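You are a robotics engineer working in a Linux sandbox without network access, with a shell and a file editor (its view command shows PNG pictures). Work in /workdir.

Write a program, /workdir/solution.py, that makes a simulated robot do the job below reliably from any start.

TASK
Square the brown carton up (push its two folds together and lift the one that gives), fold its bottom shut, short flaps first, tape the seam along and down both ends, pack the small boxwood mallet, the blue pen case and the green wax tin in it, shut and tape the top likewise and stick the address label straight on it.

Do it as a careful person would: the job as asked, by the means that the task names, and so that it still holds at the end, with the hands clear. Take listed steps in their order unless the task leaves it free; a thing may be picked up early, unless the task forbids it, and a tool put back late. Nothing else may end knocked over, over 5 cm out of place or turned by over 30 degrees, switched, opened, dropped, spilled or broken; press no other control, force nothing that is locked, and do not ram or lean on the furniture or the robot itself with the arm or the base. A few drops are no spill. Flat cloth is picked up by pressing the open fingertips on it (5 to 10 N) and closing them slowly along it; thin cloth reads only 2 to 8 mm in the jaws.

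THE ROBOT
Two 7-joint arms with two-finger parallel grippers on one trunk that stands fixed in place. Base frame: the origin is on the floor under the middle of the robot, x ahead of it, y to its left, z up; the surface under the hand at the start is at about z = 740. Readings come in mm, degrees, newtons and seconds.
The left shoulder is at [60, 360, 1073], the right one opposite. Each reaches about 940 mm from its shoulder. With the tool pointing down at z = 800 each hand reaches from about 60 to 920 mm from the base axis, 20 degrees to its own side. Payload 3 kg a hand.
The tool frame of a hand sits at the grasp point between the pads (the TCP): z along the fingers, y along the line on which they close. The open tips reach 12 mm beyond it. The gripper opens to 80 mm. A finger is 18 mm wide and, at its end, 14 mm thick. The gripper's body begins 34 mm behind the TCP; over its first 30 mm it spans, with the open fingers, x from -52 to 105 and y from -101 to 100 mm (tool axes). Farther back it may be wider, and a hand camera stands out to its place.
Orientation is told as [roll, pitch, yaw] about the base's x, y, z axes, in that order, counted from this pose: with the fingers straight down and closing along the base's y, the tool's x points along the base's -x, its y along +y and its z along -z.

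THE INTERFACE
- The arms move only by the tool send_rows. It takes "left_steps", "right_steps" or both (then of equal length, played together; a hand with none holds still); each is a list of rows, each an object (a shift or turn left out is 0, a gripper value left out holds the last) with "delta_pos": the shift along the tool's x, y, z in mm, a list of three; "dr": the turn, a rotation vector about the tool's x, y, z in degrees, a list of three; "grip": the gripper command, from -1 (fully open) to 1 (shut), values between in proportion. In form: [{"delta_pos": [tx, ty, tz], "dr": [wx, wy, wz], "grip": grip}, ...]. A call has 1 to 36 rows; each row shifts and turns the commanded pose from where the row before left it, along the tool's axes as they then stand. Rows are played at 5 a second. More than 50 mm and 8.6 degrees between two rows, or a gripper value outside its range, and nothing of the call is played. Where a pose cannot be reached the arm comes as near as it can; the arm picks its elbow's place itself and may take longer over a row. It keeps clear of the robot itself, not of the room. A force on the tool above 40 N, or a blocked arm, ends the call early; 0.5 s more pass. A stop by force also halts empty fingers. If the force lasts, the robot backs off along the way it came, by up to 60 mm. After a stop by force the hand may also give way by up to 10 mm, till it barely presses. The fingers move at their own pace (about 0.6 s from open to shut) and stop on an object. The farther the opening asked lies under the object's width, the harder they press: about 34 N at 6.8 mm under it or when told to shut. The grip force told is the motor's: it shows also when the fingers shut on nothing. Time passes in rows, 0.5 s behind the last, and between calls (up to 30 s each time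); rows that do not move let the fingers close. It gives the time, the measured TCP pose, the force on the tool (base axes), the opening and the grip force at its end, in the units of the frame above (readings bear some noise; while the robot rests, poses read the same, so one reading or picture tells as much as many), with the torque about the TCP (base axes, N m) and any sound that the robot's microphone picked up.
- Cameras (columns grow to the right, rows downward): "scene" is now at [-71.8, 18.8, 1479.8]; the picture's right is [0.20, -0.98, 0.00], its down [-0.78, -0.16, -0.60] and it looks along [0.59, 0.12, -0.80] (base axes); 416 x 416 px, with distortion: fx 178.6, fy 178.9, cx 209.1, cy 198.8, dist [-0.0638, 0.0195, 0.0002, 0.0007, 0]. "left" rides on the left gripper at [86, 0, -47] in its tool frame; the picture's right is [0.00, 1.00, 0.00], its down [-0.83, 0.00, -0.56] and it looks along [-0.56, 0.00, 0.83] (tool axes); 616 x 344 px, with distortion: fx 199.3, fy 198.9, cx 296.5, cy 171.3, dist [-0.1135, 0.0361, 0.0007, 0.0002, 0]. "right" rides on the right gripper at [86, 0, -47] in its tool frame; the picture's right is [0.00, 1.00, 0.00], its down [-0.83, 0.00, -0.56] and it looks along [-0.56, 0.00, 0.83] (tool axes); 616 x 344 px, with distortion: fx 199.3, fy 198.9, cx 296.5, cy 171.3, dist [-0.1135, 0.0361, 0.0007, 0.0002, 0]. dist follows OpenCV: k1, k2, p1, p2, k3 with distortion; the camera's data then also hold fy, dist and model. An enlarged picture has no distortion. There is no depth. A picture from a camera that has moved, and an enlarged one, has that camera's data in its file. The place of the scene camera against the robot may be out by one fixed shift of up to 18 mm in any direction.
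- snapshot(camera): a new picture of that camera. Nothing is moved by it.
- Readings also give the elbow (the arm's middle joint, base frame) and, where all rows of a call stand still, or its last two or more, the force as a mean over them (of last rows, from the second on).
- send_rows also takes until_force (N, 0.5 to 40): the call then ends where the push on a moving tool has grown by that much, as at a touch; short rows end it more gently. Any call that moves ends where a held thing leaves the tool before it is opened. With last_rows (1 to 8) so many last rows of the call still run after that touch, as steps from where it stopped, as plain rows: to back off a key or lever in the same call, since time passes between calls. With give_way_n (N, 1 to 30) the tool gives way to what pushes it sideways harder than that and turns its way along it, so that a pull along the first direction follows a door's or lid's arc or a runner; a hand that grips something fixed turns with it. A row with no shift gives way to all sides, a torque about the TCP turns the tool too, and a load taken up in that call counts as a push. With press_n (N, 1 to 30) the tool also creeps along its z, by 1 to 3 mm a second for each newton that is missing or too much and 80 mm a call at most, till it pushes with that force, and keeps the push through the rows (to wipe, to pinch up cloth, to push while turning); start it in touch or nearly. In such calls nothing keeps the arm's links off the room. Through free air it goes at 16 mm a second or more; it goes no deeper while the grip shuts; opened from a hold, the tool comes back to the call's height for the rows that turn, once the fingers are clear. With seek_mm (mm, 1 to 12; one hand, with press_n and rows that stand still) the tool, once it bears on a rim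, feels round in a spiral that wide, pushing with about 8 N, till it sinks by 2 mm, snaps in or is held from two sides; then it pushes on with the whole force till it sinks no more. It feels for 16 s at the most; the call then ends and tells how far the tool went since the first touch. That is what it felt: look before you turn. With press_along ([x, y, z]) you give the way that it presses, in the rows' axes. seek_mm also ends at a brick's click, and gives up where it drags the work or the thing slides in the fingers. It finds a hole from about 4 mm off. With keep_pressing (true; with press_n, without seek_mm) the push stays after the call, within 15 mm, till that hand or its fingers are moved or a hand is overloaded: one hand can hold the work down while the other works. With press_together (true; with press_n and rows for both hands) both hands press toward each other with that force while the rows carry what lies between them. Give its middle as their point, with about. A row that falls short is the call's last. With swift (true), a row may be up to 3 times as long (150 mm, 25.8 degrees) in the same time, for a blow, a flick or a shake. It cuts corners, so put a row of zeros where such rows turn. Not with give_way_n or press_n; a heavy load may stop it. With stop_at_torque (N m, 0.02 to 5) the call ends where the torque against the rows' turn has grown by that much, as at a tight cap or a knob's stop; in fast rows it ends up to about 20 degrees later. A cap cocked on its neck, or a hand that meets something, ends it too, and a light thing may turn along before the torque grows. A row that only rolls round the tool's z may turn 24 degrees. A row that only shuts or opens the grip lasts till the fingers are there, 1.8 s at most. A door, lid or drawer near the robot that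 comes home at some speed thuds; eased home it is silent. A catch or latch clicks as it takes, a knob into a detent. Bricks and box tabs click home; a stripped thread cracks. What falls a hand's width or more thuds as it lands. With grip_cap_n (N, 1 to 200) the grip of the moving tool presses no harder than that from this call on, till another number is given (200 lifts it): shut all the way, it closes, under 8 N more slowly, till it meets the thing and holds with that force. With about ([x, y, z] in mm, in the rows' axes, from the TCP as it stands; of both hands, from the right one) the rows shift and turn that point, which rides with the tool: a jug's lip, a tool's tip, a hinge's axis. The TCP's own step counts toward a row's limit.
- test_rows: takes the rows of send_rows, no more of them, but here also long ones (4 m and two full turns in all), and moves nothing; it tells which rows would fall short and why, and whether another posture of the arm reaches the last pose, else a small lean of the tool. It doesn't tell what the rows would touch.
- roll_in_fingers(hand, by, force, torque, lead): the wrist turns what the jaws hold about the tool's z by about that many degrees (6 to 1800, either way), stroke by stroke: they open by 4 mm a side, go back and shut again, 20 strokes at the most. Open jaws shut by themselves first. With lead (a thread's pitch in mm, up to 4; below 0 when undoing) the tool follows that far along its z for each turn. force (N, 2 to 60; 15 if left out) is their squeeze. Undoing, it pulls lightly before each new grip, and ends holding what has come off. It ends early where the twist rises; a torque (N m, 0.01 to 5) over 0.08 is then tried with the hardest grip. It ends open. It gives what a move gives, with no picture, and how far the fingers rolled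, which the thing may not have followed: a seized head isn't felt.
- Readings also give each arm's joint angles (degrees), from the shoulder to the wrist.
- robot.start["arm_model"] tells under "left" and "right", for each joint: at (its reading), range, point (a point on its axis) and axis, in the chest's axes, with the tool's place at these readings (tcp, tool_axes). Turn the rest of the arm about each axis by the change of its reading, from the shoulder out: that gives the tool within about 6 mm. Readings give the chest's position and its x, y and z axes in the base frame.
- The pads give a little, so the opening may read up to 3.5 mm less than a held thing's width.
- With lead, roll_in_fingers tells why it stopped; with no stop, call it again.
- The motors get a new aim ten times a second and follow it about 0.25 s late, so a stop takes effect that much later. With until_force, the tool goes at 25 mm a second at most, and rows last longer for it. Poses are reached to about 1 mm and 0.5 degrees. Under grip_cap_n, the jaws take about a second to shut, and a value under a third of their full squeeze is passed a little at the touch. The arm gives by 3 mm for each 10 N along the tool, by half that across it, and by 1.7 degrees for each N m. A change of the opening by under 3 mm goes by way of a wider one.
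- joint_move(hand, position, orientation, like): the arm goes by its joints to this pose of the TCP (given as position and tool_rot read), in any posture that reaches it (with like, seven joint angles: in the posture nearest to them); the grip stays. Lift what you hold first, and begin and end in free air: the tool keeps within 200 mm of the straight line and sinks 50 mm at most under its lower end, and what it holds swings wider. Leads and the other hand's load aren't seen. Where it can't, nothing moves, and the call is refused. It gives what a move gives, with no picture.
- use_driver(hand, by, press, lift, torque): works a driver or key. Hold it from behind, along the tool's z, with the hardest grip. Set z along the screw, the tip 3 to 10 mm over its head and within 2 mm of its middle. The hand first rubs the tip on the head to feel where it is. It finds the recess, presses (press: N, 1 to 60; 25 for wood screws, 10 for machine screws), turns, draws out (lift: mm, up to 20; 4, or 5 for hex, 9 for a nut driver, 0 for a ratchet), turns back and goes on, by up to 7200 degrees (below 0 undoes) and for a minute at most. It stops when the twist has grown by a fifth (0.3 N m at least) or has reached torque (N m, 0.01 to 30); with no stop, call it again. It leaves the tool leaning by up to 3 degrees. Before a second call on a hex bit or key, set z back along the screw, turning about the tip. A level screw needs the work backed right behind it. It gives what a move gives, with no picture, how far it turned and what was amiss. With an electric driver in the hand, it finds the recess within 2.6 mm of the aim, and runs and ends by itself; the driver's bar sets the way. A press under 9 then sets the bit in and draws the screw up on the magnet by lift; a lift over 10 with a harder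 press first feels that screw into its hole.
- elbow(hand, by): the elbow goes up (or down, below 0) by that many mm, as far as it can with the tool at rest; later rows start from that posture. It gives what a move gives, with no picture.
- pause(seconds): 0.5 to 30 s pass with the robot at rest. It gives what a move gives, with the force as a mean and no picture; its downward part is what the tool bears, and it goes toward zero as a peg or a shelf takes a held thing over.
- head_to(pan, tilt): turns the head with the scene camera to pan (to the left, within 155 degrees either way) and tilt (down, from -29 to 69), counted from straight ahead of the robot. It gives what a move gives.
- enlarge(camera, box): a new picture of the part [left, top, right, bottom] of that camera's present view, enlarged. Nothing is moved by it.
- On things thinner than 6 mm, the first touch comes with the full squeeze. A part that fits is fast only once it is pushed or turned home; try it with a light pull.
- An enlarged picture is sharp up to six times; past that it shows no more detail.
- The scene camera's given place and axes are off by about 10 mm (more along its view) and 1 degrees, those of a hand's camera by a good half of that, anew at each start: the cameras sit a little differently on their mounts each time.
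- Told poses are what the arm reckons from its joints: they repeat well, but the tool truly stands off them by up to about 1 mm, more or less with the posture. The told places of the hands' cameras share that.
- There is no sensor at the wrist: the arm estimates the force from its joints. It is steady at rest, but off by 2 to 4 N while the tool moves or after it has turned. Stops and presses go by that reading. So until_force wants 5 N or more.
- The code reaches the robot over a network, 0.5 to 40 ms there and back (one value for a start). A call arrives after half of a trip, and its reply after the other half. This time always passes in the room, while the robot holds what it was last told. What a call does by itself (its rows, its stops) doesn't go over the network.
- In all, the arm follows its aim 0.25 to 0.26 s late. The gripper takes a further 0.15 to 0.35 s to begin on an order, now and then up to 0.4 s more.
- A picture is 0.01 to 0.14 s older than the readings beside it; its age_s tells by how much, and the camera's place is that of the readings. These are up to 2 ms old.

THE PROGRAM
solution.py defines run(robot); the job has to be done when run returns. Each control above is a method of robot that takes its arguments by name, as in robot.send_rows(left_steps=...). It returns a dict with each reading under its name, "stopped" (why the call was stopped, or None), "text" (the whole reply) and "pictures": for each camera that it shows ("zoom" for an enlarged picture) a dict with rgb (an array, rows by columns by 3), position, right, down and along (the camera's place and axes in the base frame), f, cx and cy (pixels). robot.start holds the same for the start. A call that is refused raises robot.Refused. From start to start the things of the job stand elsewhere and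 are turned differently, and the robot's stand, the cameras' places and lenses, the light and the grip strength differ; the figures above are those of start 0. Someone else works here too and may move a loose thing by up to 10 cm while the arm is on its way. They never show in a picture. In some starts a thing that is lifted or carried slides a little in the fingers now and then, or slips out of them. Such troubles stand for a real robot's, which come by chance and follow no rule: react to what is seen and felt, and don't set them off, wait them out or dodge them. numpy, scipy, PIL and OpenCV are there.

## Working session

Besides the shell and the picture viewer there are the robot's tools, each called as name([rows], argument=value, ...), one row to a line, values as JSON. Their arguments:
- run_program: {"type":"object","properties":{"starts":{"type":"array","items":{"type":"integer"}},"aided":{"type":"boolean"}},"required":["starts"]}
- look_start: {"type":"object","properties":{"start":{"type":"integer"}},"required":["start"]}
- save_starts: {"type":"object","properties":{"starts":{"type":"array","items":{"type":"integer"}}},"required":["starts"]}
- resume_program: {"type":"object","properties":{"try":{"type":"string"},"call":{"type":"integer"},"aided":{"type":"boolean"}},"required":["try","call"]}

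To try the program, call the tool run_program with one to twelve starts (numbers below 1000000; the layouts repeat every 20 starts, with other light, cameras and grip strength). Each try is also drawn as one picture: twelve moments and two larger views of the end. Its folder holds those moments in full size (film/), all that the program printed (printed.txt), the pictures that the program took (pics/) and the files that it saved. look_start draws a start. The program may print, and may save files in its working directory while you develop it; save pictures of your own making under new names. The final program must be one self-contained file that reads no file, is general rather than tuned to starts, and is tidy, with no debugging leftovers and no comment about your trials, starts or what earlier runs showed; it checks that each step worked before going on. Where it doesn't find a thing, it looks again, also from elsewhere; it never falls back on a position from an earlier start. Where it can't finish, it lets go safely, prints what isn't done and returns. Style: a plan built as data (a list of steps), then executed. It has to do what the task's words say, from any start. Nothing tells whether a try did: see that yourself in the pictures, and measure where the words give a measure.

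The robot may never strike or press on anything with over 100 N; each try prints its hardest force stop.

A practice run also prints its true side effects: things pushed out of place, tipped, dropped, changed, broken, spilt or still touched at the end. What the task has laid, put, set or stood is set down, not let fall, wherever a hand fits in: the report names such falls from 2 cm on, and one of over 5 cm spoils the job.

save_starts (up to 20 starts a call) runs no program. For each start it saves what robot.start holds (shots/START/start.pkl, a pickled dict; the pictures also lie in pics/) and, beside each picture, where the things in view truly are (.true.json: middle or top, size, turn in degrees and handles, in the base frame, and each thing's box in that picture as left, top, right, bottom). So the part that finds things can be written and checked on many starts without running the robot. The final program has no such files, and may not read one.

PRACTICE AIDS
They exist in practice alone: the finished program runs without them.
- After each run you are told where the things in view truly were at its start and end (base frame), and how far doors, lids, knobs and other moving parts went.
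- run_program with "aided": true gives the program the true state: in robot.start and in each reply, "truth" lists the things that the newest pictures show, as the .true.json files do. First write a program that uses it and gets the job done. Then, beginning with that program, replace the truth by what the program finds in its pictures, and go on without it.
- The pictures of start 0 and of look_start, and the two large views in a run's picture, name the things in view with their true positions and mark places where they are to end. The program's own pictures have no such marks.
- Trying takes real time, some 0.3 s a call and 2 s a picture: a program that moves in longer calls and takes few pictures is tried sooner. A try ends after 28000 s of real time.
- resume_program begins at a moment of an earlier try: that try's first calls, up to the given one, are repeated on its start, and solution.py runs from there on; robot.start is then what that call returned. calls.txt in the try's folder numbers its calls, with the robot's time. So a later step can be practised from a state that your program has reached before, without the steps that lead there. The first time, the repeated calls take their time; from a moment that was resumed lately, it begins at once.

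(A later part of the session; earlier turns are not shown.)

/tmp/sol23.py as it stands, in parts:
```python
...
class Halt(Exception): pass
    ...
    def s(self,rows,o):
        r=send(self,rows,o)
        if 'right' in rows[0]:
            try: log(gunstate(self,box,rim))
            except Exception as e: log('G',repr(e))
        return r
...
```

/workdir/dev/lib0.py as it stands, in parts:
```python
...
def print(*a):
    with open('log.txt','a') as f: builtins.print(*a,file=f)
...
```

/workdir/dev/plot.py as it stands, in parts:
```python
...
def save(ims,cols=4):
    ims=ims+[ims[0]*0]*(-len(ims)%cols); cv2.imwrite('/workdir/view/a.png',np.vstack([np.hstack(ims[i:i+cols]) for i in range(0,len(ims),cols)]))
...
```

View /tmp/ends.png

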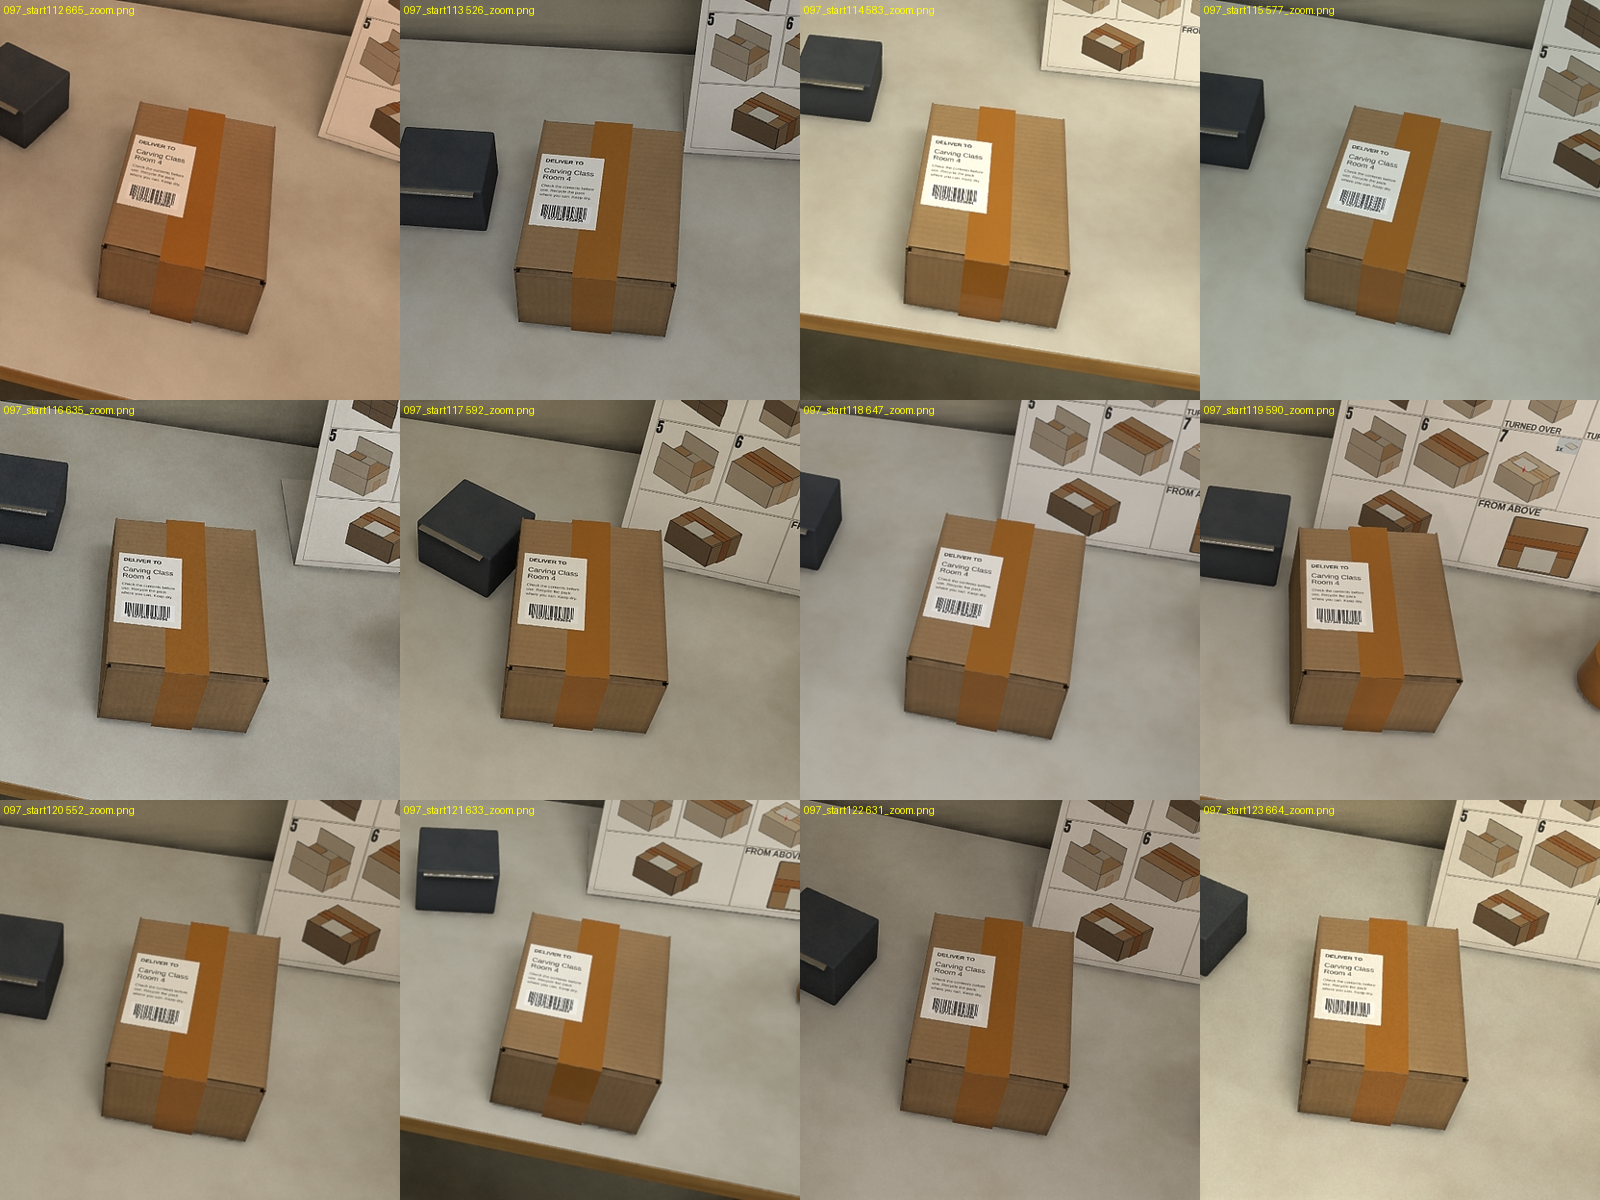

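View /tmp/far.png

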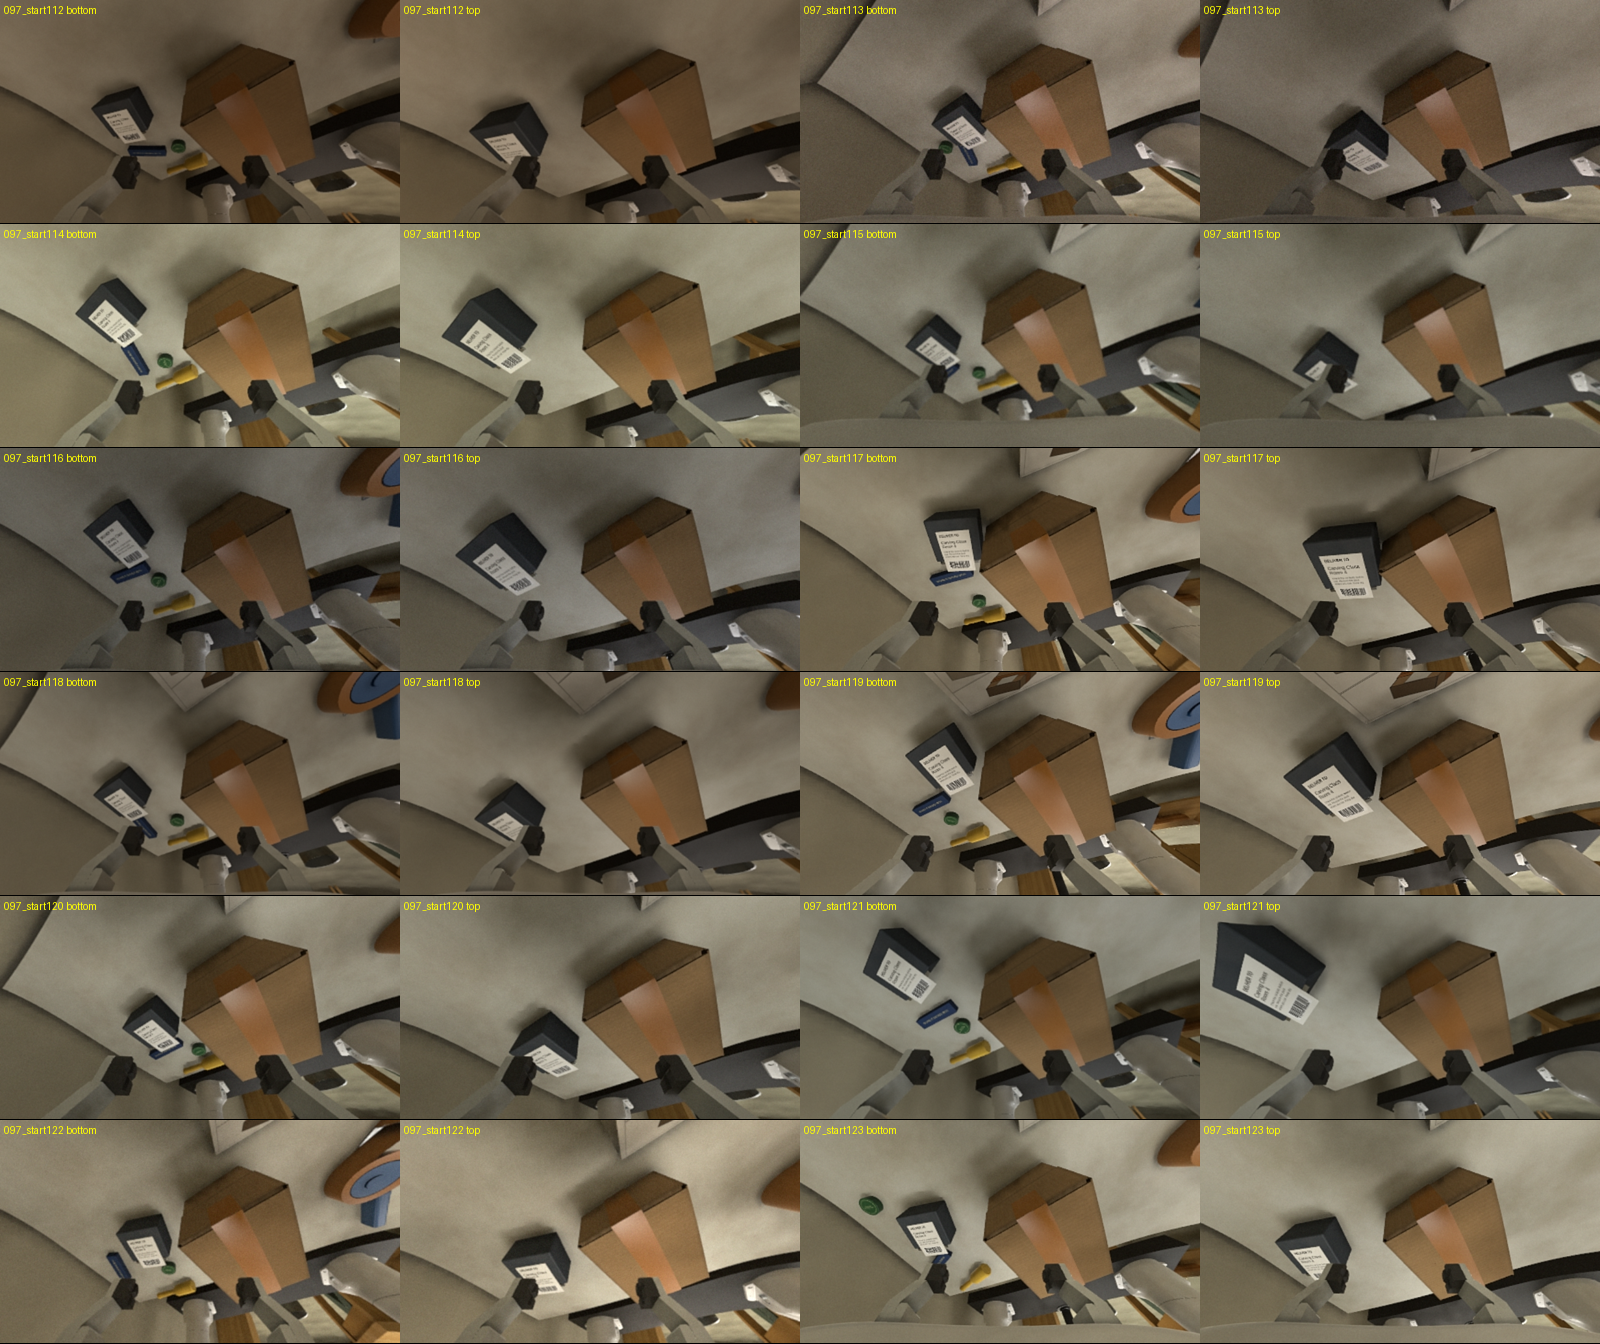

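```bash
cd /workdir; ls runs/097_start121/pics | grep png | tail -32 | tr '\n' ' '; grep -n "def tape_seam" -B75 -A75 src/c1_skills.py | sed -n 1,200p
```

```text
452_left.png 457_zoom.png 458_zoom.png 463_zoom.png 472_zoom.png 473_zoom.png 474_zoom.png 477_zoom.png 492_zoom.png 493_zoom.png 494_zoom.png 495_zoom.png 499_zoom.png 504_right.png 510_right.png 514_right.png 548_zoom.png 549_zoom.png 552_right.png 564_zoom.png 565_zoom.png 569_right.png 583_zoom.png 584_zoom.png 585_zoom.png 587_zoom.png 592_right.png 595_zoom.png 596_zoom.png 597_zoom.png 609_zoom.png 633_zoom.png 235-def push_roller(arms, at, depths, twists, enough):
236-    """Pushes and then twists the roller, at(depth, twist), into a wall till enough() holds; returns depth and twist."""
237-    arms.heard.clear()
238-    for push in (*product(depths, [0]), *product(depths[-1:], twists)):
239-        arms.go("right", at(*push), step=3, turn=1.5, dwell=2)
240-        if enough():
241-            break
242-    return push
243-
244-
245-def near_wall_pitch(arms, box):
246-    """The flattest pitch that leaves the arm room at the near wall, or None. A flat gun pries the jaws less."""
247-    return next((pitch for pitch in range(26, 42, 3)
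248-                 if arms.model["right"].span(box(holding_gun(-HALF_LENGTH - 7, 0, pitch))) > 264 + 1.3 * box.yaw), None)
249-
250-
251-def run_tape(arms, box, rim):
252-    """Rolls the tape up the far wall, along the seam and down the near wall, and tips the blade in to cut it."""
253-    wall, top = HALF_LENGTH + CARD / 2 + ROLLER_RADIUS, rim + CARD / 2 + ROLLER_RADIUS
254-    first, last, longer = rim - FAR_LEG, rim - NEAR_LEG, 0.0
255-
256-    def gun(x, z, pitch, twist=0.0):
257-        pose = holding_gun(x - longer * cos(pitch), z + longer * sin(pitch), pitch)
258-        return box(pose._replace(R=rot(Y, twist) @ pose.R))
259-
260-    def near(depth, z, pitch, twist):
261-        return gun(depth - wall, z - 0.2 * twist, pitch, -twist)   # as the handle turns in the jaws, the roller rises
262-
263-    depth, twist = push_roller(arms, lambda depth, twist: gun(wall - depth, first, 80, twist), (3, 6, 9), range(2, 21, 3),
264-                               lambda: "rip" in arms.heard)
265-    if "rip" not in arms.heard:
266-        arms.go("right", gun(wall + 14, first, 80), step=5, turn=3)
267-        raise Failed("the tape does not catch on the carton")
268-    arms.go("right", [gun(wall - depth - 2, z, 80, twist) for z in (first, rim - 5)], step=5, dwell=1)
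269-    arms.go("right", [gun(wall - 9, rim + 4, 78), gun(wall - 13, rim + 12, 75), gun(120, top + 4 + 0.4 * twist, 70)], step=4, turn=1.5)
270-    longer = feel_for_top(arms, lambda z: gun(118, top + z, 70), 5 + 0.4 * twist) / sin(70)
271-    arms.go("right", [gun(x, top - 1.6, 70) for x in (118, 66)], step=6, dwell=1)
272-
273-    R = tool_axes(Y, 35)
274-    hold = box(Pose(vec(20, 62, rim + CARD / 2) - R @ vec(9, 0, 12), R, 80))
275-    arms.shift("left", vec(-10, 0, 30), step=10)
276-    arms.shift("left", vec(-20, 20, 50))
277-    arms.swing("left", hold.plus(vec(-70, 60, 70)))
278-    arms.go("left", [hold.plus(vec(-70, 60, 60)), hold.plus(vec(0, 15, 15))])
279-    arms.go("left", [hold.plus(5 * Z), hold.plus(-7 * Z)], step=5, dwell=1)
280-
281-    arms.go("right", [gun(x, top - np.interp(x, [-60, 66], [2.6, 1.6]), np.interp(x, [-100, 66], [52, 70]))
282-                      for x in sweep(60, -120, 9)], dwell=1)
283-    flat = near_wall_pitch(arms, box) or 41
284-    arms.go("right", [gun(-wall + 3, top - 3, 52), gun(-wall - 10, top - 5, 51), gun(-wall - 10, rim - 3, 48),
285-                      gun(-wall - 3, rim - 3, flat)], step=4, turn=2, dwell=3)
286-    firm = arms.torque("right")[1] + sin(flat) + 0.2 * cos(flat)   # 6 N on the roller
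287-    depth, twist = push_roller(arms, lambda depth, twist: near(depth, rim - 3, flat, twist), (3, 5, 7, 9), sweep(1.5, 45, 1.5),
288-                               lambda: arms.torque("right")[1] > firm)
289-    log('  near', flat, depth, twist, arms.heard)  # DEV
290-    arms.go("right", [near(depth + more, z, flat, twist) for z, more in ((rim - 3, 1), (last, 2.5))], step=5, dwell=2)
291-    arms.heard.clear()
292-    for more, pitch in product((2, 6), range(46, 70, 5)):
293-        blade = max(0, 27 * sin(pitch) - 11 * cos(pitch) - ROLLER_RADIUS)
294-        arms.go("right", near(depth + more - blade, last, pitch, twist), turn=1.5, dwell=2)
295-        if "snap" in arms.heard:
296-            break
297-    arms.go("right", near(-18 - blade, last, max(pitch, 56), twist), step=4)
298-
299-
300-def raise_gun(arms, gun, goal):
301-    """Tips the gun up on its roller before lifting it: held level, its weight turns it in a weak grip."""
302-    model, level, corner = arms.model["right"], arms.aim["right"], gun.at((149, -58, 2))
303-    turned = [level.toward(goal, share).R for share in sweep(0, 0.5, 0.04)]
304-    tipped = [Pose(corner + R @ level.R.T @ (level.p - corner) + 2 * Z, R) for R in turned]
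305-    tipped = [level] + [pose for pose in tipped if model.span(pose) < REACH[1] - 30]
306-    lifted = [model.within_reach(tipped[-1].plus(140 * Z).toward(goal, share)) for share in sweep(0, 1, 0.2)]
307-    arms.go("right", tipped + lifted, step=20, turn=5)
308-
309-
310:def tape_seam(arms, box, rim, gun, home):
311-    """Takes the gun, tapes the seam and lays the gun down at home."""
312-    press_flaps(arms, box, rim)
313-    take_gun(arms, gun)
314-    handle, ready = handle_in_view(gun.eye), HALF_LENGTH + ROLLER_RADIUS + 16
315-    try:
316-        raise_gun(arms, gun, box(holding_gun(ready + 5, 160, 80).plus(-150 * Y)))
317-        arms.go("right", [box(holding_gun(ready, z, 80)) for z in (150, rim - FAR_LEG)], step=20)
318-        log('  handle', I(handle_in_view(gun.eye) - handle))  # DEV
319-        if np.any(np.abs(handle_in_view(gun.eye) - handle) > (13, 13, 12)):
320-            raise Failed("the gun has slid in the fingers")
321-        run_tape(arms, box, rim)
322-    finally:
323-        if "right" in arms.holding:
324-            aside = holding_gun(max(-40, box.inside(arms.aim["right"]).p[0]), rim + 85, 80).plus(-170 * Y)
325-            arms.move(arms.aim["left"].plus(60 * Z), arms.aim["right"].plus(125 * Z), step=25)
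326-            grip = Pose(GUN_GRIP.p, rot(Z, 5 * max(0, arms.gap("right") - GUN_HANDLE)) @ GUN_GRIP.R)
327-            arms.go("right", [box(aside), home(grip).plus(190 * Z)], step=25, turn=6)
328-            set_gun_down(arms, home, grip)
329-
330-
331-def squeezing(hand, height, lean, camera_up, off=-5.0):
332-    """The edges of both fingertips on a long wall."""
333-    out = SIDE[hand] * Y
334-    R = tool_axes(-out, -lean) if camera_up else tool_axes(out, lean)
335-    edge = R @ vec(9 if camera_up else -9, 0, 12)
336-    return Pose((HALF_WIDTH + CARD / 2 + off) * out + height * Z - edge, R, 80)
337-
338-
339-def move_box(arms, box, rim, spread, way):
340-    """Carries the carton through the Places of way: by its long flaps if they are spread, else by its walls."""
341-    def taking(hand):
342-        if not spread:
343-            return [squeezing(hand, rim - 15, 25, False, off) for off in (25, 4, -5)]
344-        R = rot(X, -50 * SIDE[hand]) @ tool_axes(-X)
345-        return [Pose(vec(0, SIDE[hand] * HALF_WIDTH, rim) - reach * R[:, 2], R, gap) for reach, gap in ((125, 50), (72, 50), (72, 0))]
346-
347-    hover(arms, rim + 110, **{hand: box(taking(hand)[0]) for hand in HANDS})
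348-    box.confirm()
349-    both(arms, box, lambda hand: taking(hand)[:1])
350-    both(arms, box, taking, step=6, dwell=4)
351-    arms.move(*([place(taking(hand)[-1].plus(7 * Z)) for place in way] for hand in HANDS), step=8, turn=2)
352-    both(arms, way[-1], lambda hand: taking(hand)[-1:], step=3, dwell=2)
353-    both(arms, way[-1], lambda hand: taking(hand)[1:2], step=6, dwell=3)
354-    both(arms, way[-1], lambda hand: taking(hand)[:1], step=12)
355-
356-
357-def turn_over(arms, box, goal):
358-    """Squeezes the long walls between the fingertips of both hands and rolls the carton over."""
359-    def rolled(hand, angle):
360-        level = squeezing(hand, 230, 90, True)
361-        return level._replace(R=rot(Y, -angle) @ level.R)
362-
363-    hover(arms, 260, **{hand: box(squeezing(hand, 110, 50, True, 40)) for hand in HANDS})
364-    box.confirm()
365-    both(arms, box, lambda hand: [squeezing(hand, 110, 50, True, 15)])
366-    both(arms, box, lambda hand: [squeezing(hand, 110, 50, True)], step=3, dwell=2)
367-    try:
368-        both(arms, box, lambda hand: [squeezing(hand, 130, 50, True)], step=6)
369-        both(arms, box, lambda hand: [squeezing(hand, 130 + 2.5 * (a - 50), a, True) for a in sweep(50, 90, 4)])
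370-        both(arms, goal, lambda hand: [rolled(hand, 0)], step=10, turn=2)
371-        both(arms, goal, lambda hand: [rolled(hand, a) for a in sweep(0, 180, 6)])
372-        both(arms, goal, lambda hand: [squeezing(hand, np.interp(a, [30, 90], [128, 230]), a, False) for a in sweep(90, 30, 4)])
373-        both(arms, goal, lambda hand: [squeezing(hand, 106, 30, False)], step=3, dwell=2)
374-    except Failed:
375-        down = max(0, arms.aim["left"].p[2] - TABLE - 115)
376-        arms.try_move(*(arms.aim[hand].plus(-down * Z) for hand in HANDS), step=5, until_force=8)
377-        raise
378-    both(arms, goal, lambda hand: [squeezing(hand, 107, 30, False, 25)], step=8)
379-    both(arms, goal, lambda hand: [squeezing(hand, 230, 30, False, 30)])
```

```bash
cd /workdir; python3 - <<'E'
import glob
from PIL import Image,ImageDraw
num=lambda s:int(s.split('/')[-1].split('_')[0])
ps=sorted(glob.glob('runs/097_start121/pics/*.png'),key=num)[-20:]
W=320
sheet=Image.new('RGB',(W*5,W*4))
for i,p in enumerate(ps):
    im=Image.open(p).convert('RGB'); im.thumbnail((W,W))
    ImageDraw.Draw(im).text((4,4),p.split('/')[-1],fill=(255,255,0))
    sheet.paste(im,(W*(i%5),W*(i//5)))
sheet.save('/tmp/a.png')
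print(Image.open(ps[-1]).size)
E
```

```text
(416, 416)
```

View /workdir/runs/097_start121/pics/633_zoom.png

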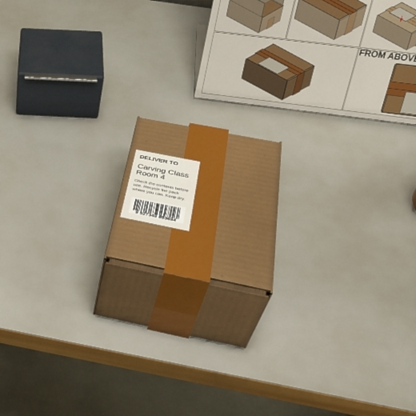

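```bash
cd /workdir; python3 - <<'E'
from PIL import Image,ImageDraw
items=[('runs/097_start121/pics/633_zoom.png',(80,220,290,360)),('runs/097_start121/pics/587_zoom.png',None),('runs/097_start114/pics/583_zoom.png',(95,215,305,355)),('runs/097_start121/pics/548_zoom.png',None),('runs/097_start121/pics/549_zoom.png',None),('runs/097_start121/pics/552_right.png',None)]
sheet=Image.new('RGB',(1680,1060))
for i,(p,b) in enumerate(items):
    im=Image.open(p).convert('RGB')
    if b: im=im.crop(b)
    s=min(560/im.width,530/im.height)
    im=im.resize((int(im.width*s),int(im.height*s)),Image.LANCZOS)
    ImageDraw.Draw(im).text((4,4),p[5:],fill=(255,255,0))
    sheet.paste(im,(560*(i%3),530*(i//3)))
sheet.save('/tmp/b.png')
E
sed -n 470,520p runs/097_start121/calls.txt | tr '\n' ';'
```

```text
470 913.7 s send_rows;471 914.8 s send_rows;472 915.9 s send_rows;473 917.1 s send_rows;474 919.8 s send_rows;475 921.1 s send_rows;476 922.2 s send_rows;477 927.4 s joint_move;478 928.7 s send_rows;479 930.9 s send_rows;480 935.8 s send_rows;481 942.9 s send_rows;482 944.2 s send_rows;483 945.4 s send_rows;484 946.5 s send_rows;485 949.4 s send_rows;486 953.2 s send_rows;487 954.5 s send_rows;488 956.2 s send_rows;489 963.4 s send_rows;490 965.2 s send_rows;491 967.1 s send_rows;492 968.1 s send_rows;493 970.6 s send_rows;494 973.0 s joint_move;495 974.9 s send_rows;496 976.5 s send_rows;497 976.5 s enlarge;498 976.6 s enlarge;499 978.8 s send_rows;500 980.7 s send_rows;501 980.7 s snapshot;502 982.2 s send_rows;503 984.6 s send_rows;504 991.5 s send_rows;505 995.3 s joint_move;506 997.4 s send_rows;507 1004.3 s send_rows;508 1005.5 s send_rows;509 1006.2 s send_rows;510 1008.0 s send_rows;511 1010.1 s send_rows;512 1010.1 s enlarge;513 1010.2 s enlarge;514 1015.9 s joint_move;515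 1017.6 s send_rows;516 1019.4 s send_rows;517 1019.4 s snapshot;518 1022.9 s send_rows;519 1024.2 s send_rows;520 1026.7 s send_rows;
```

View /tmp/b.png

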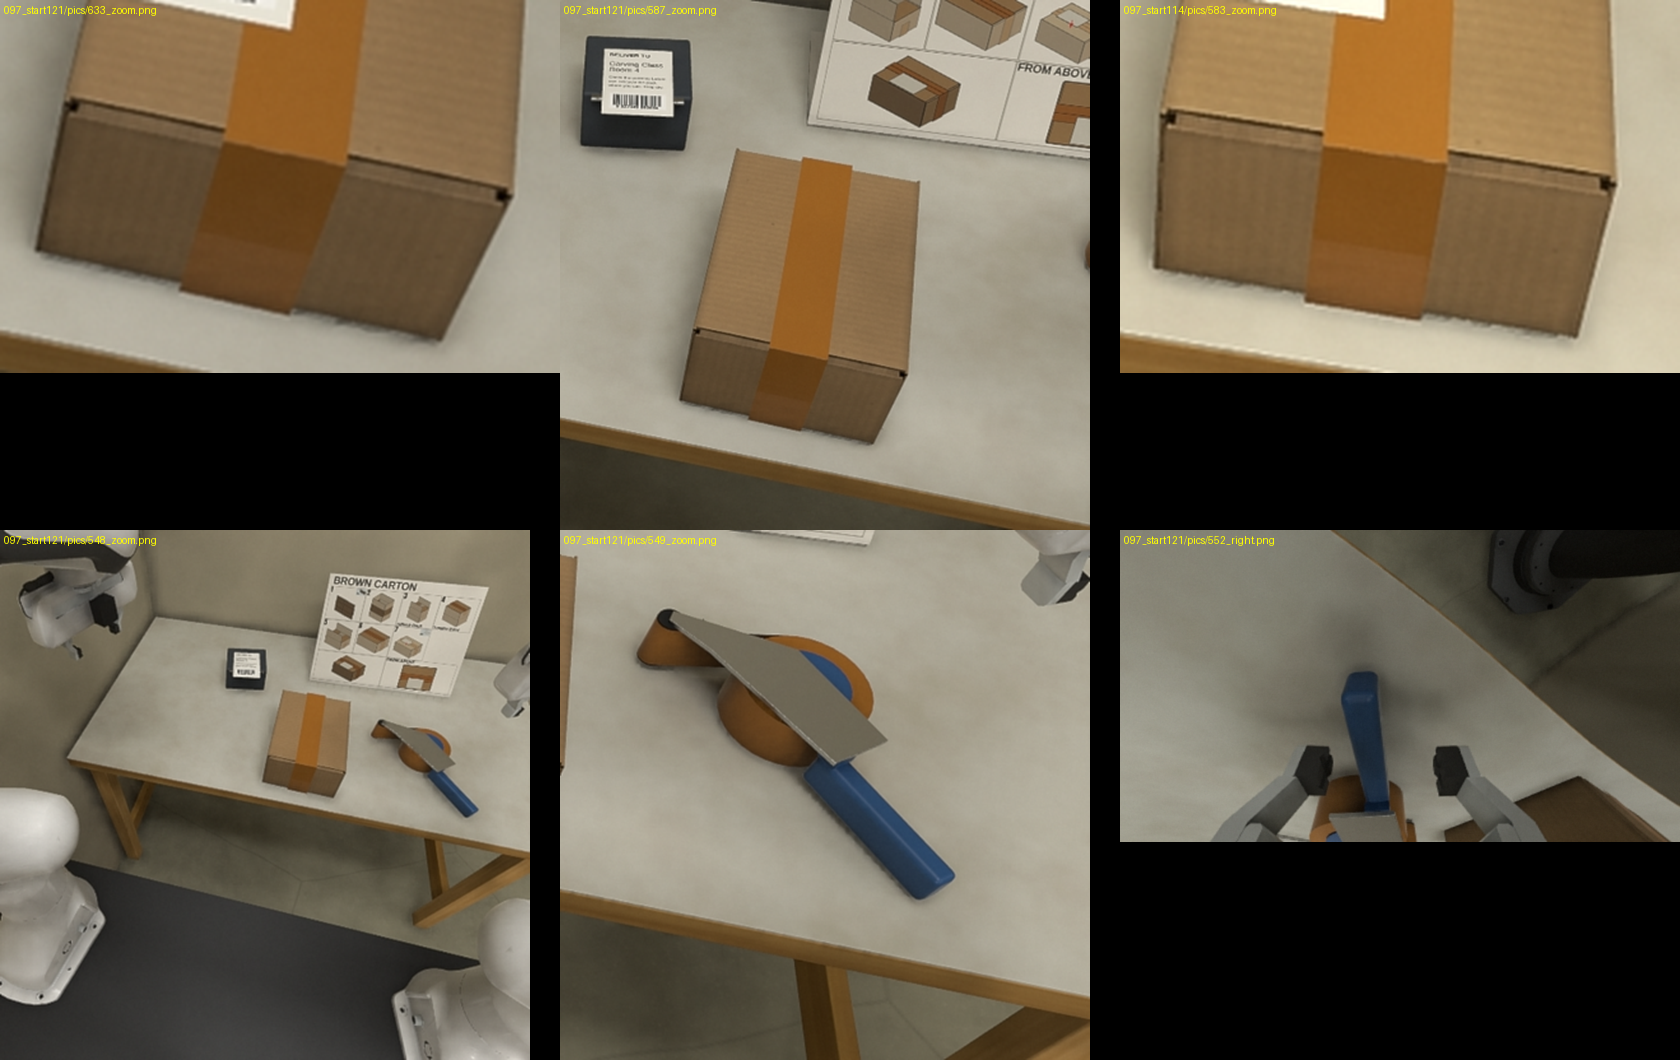

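```bash
cd /workdir; for r in 096_start100 096_start101 097_start120 097_start113; do echo "== $r"; python3 - $r <<'E'
import sys
t0=0;out=[]
for l in open(f'runs/{sys.argv[1]}/calls.txt'):
    n,t,_,c=l.split()[:4]; t=float(t)
    if 40<=int(n)<=135: out.append(f"{n}:{c[:4] if c!='send_rows' else ''}{t-t0:.1f}")
    t0=t
print(' '.join(out))
E
done; cat dev/resume; cat dev/mk; sed -n 1,260p src/a_core.py
```

```text
== 096_start100
40:2.7 41:1.9 42:1.5 43:1.3 44:enla0.0 45:enla0.1 46:enla0.2 47:enla0.5 48:enla0.1 49:join2.9 50:join3.2 51:3.1 52:1.9 53:enla0.0 54:2.6 55:1.2 56:1.1 57:1.1 58:1.1 59:1.7 60:1.1 61:1.1 62:2.8 63:1.1 64:1.5 65:2.2 66:enla0.0 67:2.5 68:1.3 69:enla0.0 70:2.0 71:2.9 72:1.2 73:1.1 74:1.1 75:1.1 76:1.1 77:5.8 78:4.4 79:4.8 80:1.8 81:1.9 82:1.6 83:1.7 84:enla0.0 85:enla0.2 86:enla1.0 87:enla3.2 88:3.1 89:join1.6 90:1.9 91:enla0.0 92:1.9 93:3.0 94:3.3 95:2.7 96:7.8 97:0.8 98:1.1 99:1.1 100:1.1 101:1.1 102:1.1 103:1.2 104:1.1 105:1.1 106:2.3 107:6.6 108:paus22.5 109:3.3 110:2.3 111:0.9 112:1.4 113:1.5 114:join0.9 115:enla0.0 116:enla0.8 117:enla0.2 118:join3.9 119:3.2 120:0.9 121:enla0.0 122:2.0 123:3.7 124:1.3 125:3.6 126:4.7 127:1.1 128:1.1 129:0.9 130:1.8 131:enla0.1 132:enla1.2 133:enla0.1 134:join4.8 135:2.3
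== 096_start101
40:1.1 41:1.8 42:1.1 43:1.2 44:2.7 45:1.3 46:1.6 47:3.4 48:enla0.0 49:3.5 50:2.1 51:enla0.1 52:2.7 53:3.0 54:1.1 55:1.2 56:1.1 57:1.2 58:1.1 59:1.2 60:5.8 61:1.7 62:5.1 63:1.7 64:2.0 65:1.6 66:2.7 67:enla0.1 68:enla0.1 69:enla0.5 70:enla2.4 71:3.2 72:2.0 73:enla0.0 74:1.9 75:3.0 76:3.4 77:2.9 78:7.9 79:0.7 80:1.2 81:1.1 82:1.1 83:1.2 84:1.2 85:1.1 86:1.2 87:1.1 88:3.1 89:6.6 90:paus22.5 91:3.4 92:2.3 93:1.8 94:1.7 95:enla0.0 96:enla1.1 97:enla0.2 98:join3.7 99:3.3 100:join1.8 101:0.9 102:enla0.1 103:2.0 104:3.7 105:1.4 106:3.5 107:5.3 108:1.1 109:1.2 110:0.9 111:2.0 112:enla0.0 113:enla1.2 114:enla0.2 115:join4.5 116:2.7 117:enla0.1 118:8.2 119:0.8 120:2.4 121:enla0.0 122:enla1.1 123:enla0.3 124:join4.8 125:join2.4 126:3.4 127:join1.9 128:enla0.1 129:5.8 130:paus15.6 131:2.9 132:2.7 133:join1.0 134:enla0.0 135:enla1.3
== 097_start120
40:2.7 41:2.7 42:0.8 43:1.1 44:enla0.1 45:enla0.2 46:enla0.3 47:enla0.7 48:enla0.3 49:join3.0 50:join4.0 51:2.3 52:1.2 53:enla0.0 54:2.1 55:1.2 56:1.1 57:1.7 58:1.2 59:1.1 60:2.8 61:1.1 62:1.6 63:2.2 64:enla0.0 65:3.2 66:1.4 67:enla0.1 68:2.0 69:3.0 70:1.2 71:1.1 72:1.1 73:1.2 74:1.1 75:5.8 76:4.4 77:5.0 78:1.7 79:2.0 80:1.6 81:1.7 82:enla0.1 83:enla0.3 84:enla1.0 85:enla4.1 86:3.2 87:join1.6 88:1.7 89:enla0.1 90:2.1 91:2.9 92:3.4 93:2.8 94:7.8 95:0.7 96:1.1 97:1.2 98:1.1 99:1.1 100:1.2 101:1.1 102:1.2 103:3.1 104:6.5 105:paus22.5 106:3.4 107:2.3 108:1.0 109:join1.7 110:1.5 111:enla0.1 112:enla1.4 113:enla0.3 114:join3.7 115:3.4 116:0.9 117:enla0.1 118:2.0 119:3.7 120:1.4 121:3.5 122:4.8 123:1.1 124:1.1 125:1.0 126:2.5 127:enla0.1 128:enla1.5 129:enla0.3 130:join5.8 131:2.9 132:join1.5 133:enla0.1 134:8.0 135:0.7
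== 097_start113
40:2.4 41:1.1 42:1.3 43:2.0 44:0.9 45:1.6 46:join0.8 47:enla0.0 48:enla0.3 49:enla0.2 50:enla1.9 51:enla0.3 52:join3.8 53:2.4 54:1.1 55:enla0.1 56:2.0 57:1.1 58:1.2 59:1.1 60:1.1 61:1.8 62:1.1 63:1.1 64:2.8 65:1.8 66:1.7 67:2.2 68:enla0.1 69:2.6 70:1.4 71:enla0.1 72:2.7 73:3.0 74:1.1 75:1.1 76:1.2 77:5.8 78:4.2 79:7.8 80:0.7 81:1.1 82:1.2 83:1.1 84:1.1 85:1.1 86:1.2 87:1.1 88:1.1 89:2.4 90:6.5 91:paus22.5 92:3.3 93:2.4 94:1.0 95:1.5 96:enla0.1 97:enla1.5 98:enla0.2 99:join3.6 100:3.3 101:1.0 102:enla0.0 103:2.0 104:3.8 105:1.3 106:3.5 107:4.8 108:1.1 109:1.1 110:0.9 111:2.8 112:enla0.1 113:enla1.6 114:enla0.3 115:join5.5 116:2.3 117:enla0.1 118:8.9 119:0.7 120:1.8 121:enla0.1 122:enla1.7 123:enla0.3 124:join3.7 125:join4.3 126:3.4 127:enla0.1 128:5.9 129:paus15.5 130:2.9 131:3.2 132:enla0.1 133:enla1.5 134:enla0.3 135:join5.0
#!/usr/bin/env python3
"""dev/resume TRY 'part of step title' ['part of last title'] [extra file]: builds solution.py that goes on from that step; prints the call number"""
import sys,pickle,subprocess,numpy as np
np.set_printoptions(threshold=10**9,legacy='1.25')
d='/workdir/runs/'+sys.argv[1]; S=[]
with open(d+'/state.pkl','rb') as f:
    while True:
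        try: S.append(pickle.load(f))
        except EOFError: break
s=[x for x in S if sys.argv[2] in x['title']][0]
import base64,zlib
code=f'''
import base64,zlib
_S=pickle.loads(zlib.decompress(base64.b64decode({base64.b64encode(zlib.compress(pickle.dumps(s)))!r})))
_ji=Job.__init__
def _live(v):
    if isinstance(v,tuple) and v and v[0]=='P': return Place(*v[1:])
    if isinstance(v,tuple) and v and v[0]=='S': return Spots(*map(_live,v[1:]))
    if isinstance(v,dict): return {{k:_live(x) for k,x in v.items()}}
    return v
def ji(self,robot):
    _ji(self,robot); self.arms.n=_S['n']; vars(self).update(_live(_S['state']))
    arms=self.arms; self.table=Table.__new__(Table); self=self.table; self.arms=arms; vars(self).update(_live(_S['table']))
    self.eye=Eye(self.arms); self.eye.error,self.eye.table_colour=_S['error'],_S['colour']; self.eyes={{'scene':self.eye}}; self.eye.ignored=[self.things['table'].at(cuboid((0,),(0,-1200),(-12,-50)))]
    for h in HANDS:
        e=self.eyes[h]=HandEye.__new__(HandEye); e.arms,e.hand=self.arms,h; e.shift,e.table_colour=EYES[h]=_S['eyes'][h]
Job.__init__=lambda s,r:(ji(s,r),_S['title'][:4]=='FAIL' and s.let_go())[0]
_t=[p[0] for p in PLAN]
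PLAN[:]=PLAN[_t.index(_S['title'].replace('FAIL ','')):[i for i,t in enumerate(_t) if {(sys.argv[3] if len(sys.argv)>3 else '')!r} in t][-1]+1]
'''
open('/tmp/resume.py','w').write(code)
subprocess.run(['/workdir/dev/mk','/tmp/resume.py',*sys.argv[4:]])
print('call',s['n'])
#!/bin/bash
cd /workdir
if [ -n "$1" ]; then
cat src/*.py > solution.py
python3 -c "
import pickle;print('ARM_MODEL=',pickle.load(open('shots/0/start.pkl','rb'))['arm_model'])" >> solution.py
cat dev/dbg.py >> solution.py; cat "$@" >> solution.py
else cat src/*.py | grep -v '# DEV$' > solution.py; fi
python3 -m py_compile solution.py
"""Squares a flat carton up, tapes its bottom, packs it, tapes its top and labels it.

Lengths are in mm, angles in degrees, forces in N. Heights in a Place count from the table.
"""
from collections import namedtuple
from contextlib import suppress
from functools import cache
from itertools import permutations, product

import cv2
import numpy as np
from scipy import ndimage, optimize, signal
from scipy.spatial.transform import Rotation

# ---------------------------------------------------------------- geometry

X, Y, Z = np.eye(3)
TABLE = 740.0
HANDS = ("left", "right")
SIDE = {"left": 1, "right": -1}
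ELBOW_ROOM = 385.0   # a wall runs along the robot's left side
REACH = 340, 780     # from a shoulder to its wrist
TWISTS, ROLLS = (0, 20, -20, 40, -40, 60, -60), (0, -130, 130)   # of the upper arm and of the forearm
FINGERS_DOWN = np.diag([-1.0, 1.0, -1.0])


class Failed(Exception):
    """A step did not work."""


def vec(*values):
    return np.array(values, float)


def unit(v):
    return np.asarray(v, float) / np.linalg.norm(v)


def sin(angle):
    return np.sin(np.radians(angle))


def cos(angle):
    return np.cos(np.radians(angle))


def heading(v):
    return np.degrees(np.arctan2(v[1], v[0]))


def wrap(angle, period=360):
    return (angle + period / 2) % period - period / 2


def rot(axis, angle):
    return Rotation.from_rotvec(unit(axis) * np.radians(angle)).as_matrix()


def turn_between(a, b):
    """The rotation vector that takes axes a to axes b, in a's own axes."""
    return Rotation.from_matrix(a.T @ b).as_rotvec(degrees=True)


def tool_axes(camera_side, lean=0.0):
    """Fingers down, hand camera toward camera_side, the wrist leaning that way by lean."""
    upright = np.column_stack([camera_side, np.cross(camera_side, Z), -Z])
    return rot(np.cross(Z, camera_side), lean) @ upright


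class Pose(namedtuple("Pose", "p R gap", defaults=(None,))):
    """Place and axes of a tool, with the opening of its fingers (None: as it is)."""

    def plus(self, shift):
        return self._replace(p=self.p + shift)

    def with_gap(self, gap):
        return self._replace(gap=gap)

    def toward(self, other, share):
        turn = Rotation.from_rotvec(share * turn_between(self.R, other.R), degrees=True)
        return Pose(self.p + share * (other.p - self.p), self.R @ turn.as_matrix(), other.gap)


class Place:
    """A level frame on the table. Calling it takes a Pose in it to the base frame."""

    def __init__(self, x, y, yaw=0.0):
        self.x, self.y, self.yaw = float(x), float(y), float(yaw)
        self.p, self.R = vec(x, y, TABLE), rot(Z, yaw)

    def __call__(self, pose):
        return Pose(self.at(pose.p), self.R @ pose.R, pose.gap)

    def at(self, points):
        return self.p + np.asarray(points, float) @ self.R.T

    def moved(self, x=0.0, y=0.0, yaw=0.0):
        return Place(*self.at((x, y, 0))[:2], self.yaw + yaw)

    def inside(self, pose):
        return Pose((pose.p - self.p) @ self.R, self.R.T @ pose.R, pose.gap)

    def toward(self, other, share):
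        return Place(*(self.p + share * (other.p - self.p))[:2], self.yaw + share * wrap(other.yaw - self.yaw))


# ---------------------------------------------------------------- the arms

class ArmModel:
    """Kinematics of one arm, used to ask for postures with the elbow up."""

    def __init__(self, model, chest, chest_axes):
        self.at, self.range = np.array(model["at"]), np.array(model["range"])
        self.points = chest + np.array(model["point"]) @ chest_axes
        self.axes = np.array(model["axis"]) @ chest_axes
        self.tcp = chest + np.array(model["tcp"]) @ chest_axes
        self.tool = (np.array(model["tool_axes"]) @ chest_axes).T

    def forward(self, joints):
        """The tool's pose, the Jacobian (metres and radians) and the elbow at these joint angles."""
        R, t, lines = np.eye(3), np.zeros(3), []
        for point, axis, angle in zip(self.points, self.axes, joints - self.at):
            lines.append((R @ point + t, R @ axis))
            turn = rot(axis, angle)
            R, t = R @ turn, t + R @ (point - turn @ point)
        tcp = R @ self.tcp + t
        jacobian = np.array([np.r_[np.cross(a, tcp - p) / 1000, a] for p, a in lines]).T
        return Pose(tcp, R @ self.tool), jacobian, lines[3][0]

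    def nearer(self, joints, goal, keep_twist=False):
        """One step of the joints toward goal, the least that will do, as the arm takes it."""
        now, jacobian, _ = self.forward(joints)
        if keep_twist:
            jacobian[:, 2] = 0
        error = np.r_[(goal.p - now.p) / 1000, np.radians(now.R @ turn_between(now.R, goal.R))]
        return joints + np.degrees(jacobian.T @ np.linalg.solve(jacobian @ jacobian.T + 1e-4 * np.eye(6), error))

    def posture(self, goal, twist=0, roll=0):
        """Joint angles for goal with that twist of the upper arm (0: elbow up) and about that roll of the forearm."""
        joints = vec(-heading(goal.p - self.points[0]) - twist, 10, twist, 130, roll, 55, -45)
        begin = self.forward(joints)[0]
        for share in np.minimum(np.arange(1, 17) / 12, 1):
            joints = self.nearer(joints, begin.toward(goal, share), keep_twist=True)
        middle = self.range.mean(axis=1)
        return middle + wrap(joints - middle)

    def margins(self, joints, way):
        """How far the arm, led from joints through way, keeps from its limits, straight joints and the wall."""
        margins = []
        for pose in way:
            joints = self.nearer(self.nearer(joints, pose), pose)
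            reached, _, elbow = self.forward(joints)
            limits = [*(joints - self.range[:, 0]), *(self.range[:, 1] - joints), abs(joints[5]), joints[3] - 35,
                      ELBOW_ROOM - elbow[1]]
            margins.append(min(limits) - np.linalg.norm(reached.p - pose.p))
        return np.array(margins)

    def best_posture(self, way, twists=TWISTS, rolls=(0,)):
        """The least margin and the joint angles of the best posture to begin way in; earlier twists are preferred."""
        rated = []
        for rank, twist in enumerate(twists):
            for roll in rolls:
                joints = self.posture(way[0], twist, roll)
                margins = self.margins(joints, way)
                if margins.min() > 12:
                    return margins.min(), joints
                rated.append((np.cumprod(margins > 0).sum(), margins.min() - rank, margins.min(), joints))
        return max(rated, key=lambda entry: entry[:2])[2:]

    def with_wrist(self, joints, angle):
        """The joint angles with the last one at angle, or as near as keeps it well off its stop."""
        return np.r_[joints[:6], np.clip(angle, *(self.range[6] + (22, -22)))]

    def wrist(self, pose):
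        """The way from the shoulder to the wrist."""
        return pose.p - 207 * pose.R[:, 2] - self.points[1]

    def span(self, pose):
        return np.linalg.norm(self.wrist(pose)[:2])

    def within_reach(self, pose, nearest=REACH[0]):
        """The pose, shifted from or to the shoulder if the elbow cannot fold or stretch that far."""
        x, y, z = self.wrist(pose)
        least, most = np.sqrt(np.maximum(np.square([nearest, REACH[1]]) - z ** 2, 0))
        return pose.plus((np.clip(np.hypot(x, y), least, most) - np.hypot(x, y)) * unit((x, y, 0)))


class Arms:
    """Moves the hands through poses of the base frame and keeps the last readings."""

    def __init__(self, robot):
        self.robot, self.now, self.heard, self.holding = robot, robot.start, [], set()
        self.aim = {hand: self.pose(hand) for hand in HANDS}
        chest = np.array(self.now["chest position"]), np.array(self.now["chest axes"])
        self.model = {hand: ArmModel(robot.start["arm_model"][hand], *chest) for hand in HANDS}

    def pose(self, hand):
        turn = Rotation.from_euler("xyz", self.now[hand + "_tool_rot"], degrees=True)
        return Pose(vec(*self.now[hand + "_position"]), turn.as_matrix() @ FINGERS_DOWN)

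    def force(self, hand):
        return vec(*self.now[hand + "_wrist_force"])

    def torque(self, hand):
        return vec(*self.now[hand + "_wrist_torque"])

    def gap(self, hand):
        return self.now[hand + "_finger_gap"]

    def joints(self, hand):
        return vec(*self.now[hand + "_joint angles"])

    def call(self, name, **arguments):
        reply = getattr(self.robot, name)(**arguments)
        if "left_position" in reply:
            self.now = reply
        self.holding -= {hand for hand in HANDS if f"({hand} hand): the held thing left" in (reply.get("stopped") or "")}
        for line in reply["text"].splitlines():
            if line.startswith("heard:"):
                self.heard += [sound.strip() for sound in line[6:].split(",")]
        return reply

    def picture(self, camera):
        return self.call("snapshot", camera=camera)["pictures"][camera]

    def wait(self, seconds):
        self.call("pause", seconds=seconds)

    def try_move(self, left=None, right=None, step=40.0, turn=8.0, dwell=0, **options):
        """Takes each hand through its pose or list of poses. Returns why it stopped early, or None."""
        ways = {hand: [self.aim[hand]] + ([way] if isinstance(way, Pose) else list(way))
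                for hand, way in zip(HANDS, (left, right)) if way is not None}
        rows = []
        for i in range(1, len(next(iter(ways.values())))):
            legs = {hand: way[i - 1:i + 1] for hand, way in ways.items()}
            count = 1 + int(max(max(np.linalg.norm(b.p - a.p) / step, np.linalg.norm(turn_between(a.R, b.R)) / turn)
                                for a, b in legs.values()) - 1e-6)
            rows += [{hand: a.toward(b, k / count) for hand, (a, b) in legs.items()} for k in range(1, count + 1)]
        rows += rows[-1:] * dwell
        while rows:
            count = self._rows_with_elbow_in(rows[:36])
            if count < min(3, len(rows)):
                way = [self.aim["left"]] + [row["left"] for row in rows]
                self.swing("left", way[0], self.model["left"].best_posture(way, rolls=ROLLS)[1])
                count = self._rows_with_elbow_in(rows[:36])
            stopped = self._send(rows[:count], options) if count else "the left elbow has no room"
            if stopped:
                return stopped
            rows = rows[count:]
        return None

    def _rows_with_elbow_in(self, rows):
        """How many rows can be played before the left elbow swings out toward the wall."""
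        model, joints = self.model["left"], self.joints("left")
        limit = max(ELBOW_ROOM, model.forward(joints)[2][1] + 1.5)
        for count, row in enumerate(rows if "left" in rows[0] else ()):
            joints = model.nearer(model.nearer(joints, row["left"]), row["left"])
            if model.forward(joints)[2][1] > limit:
                return count
        return len(rows)
```

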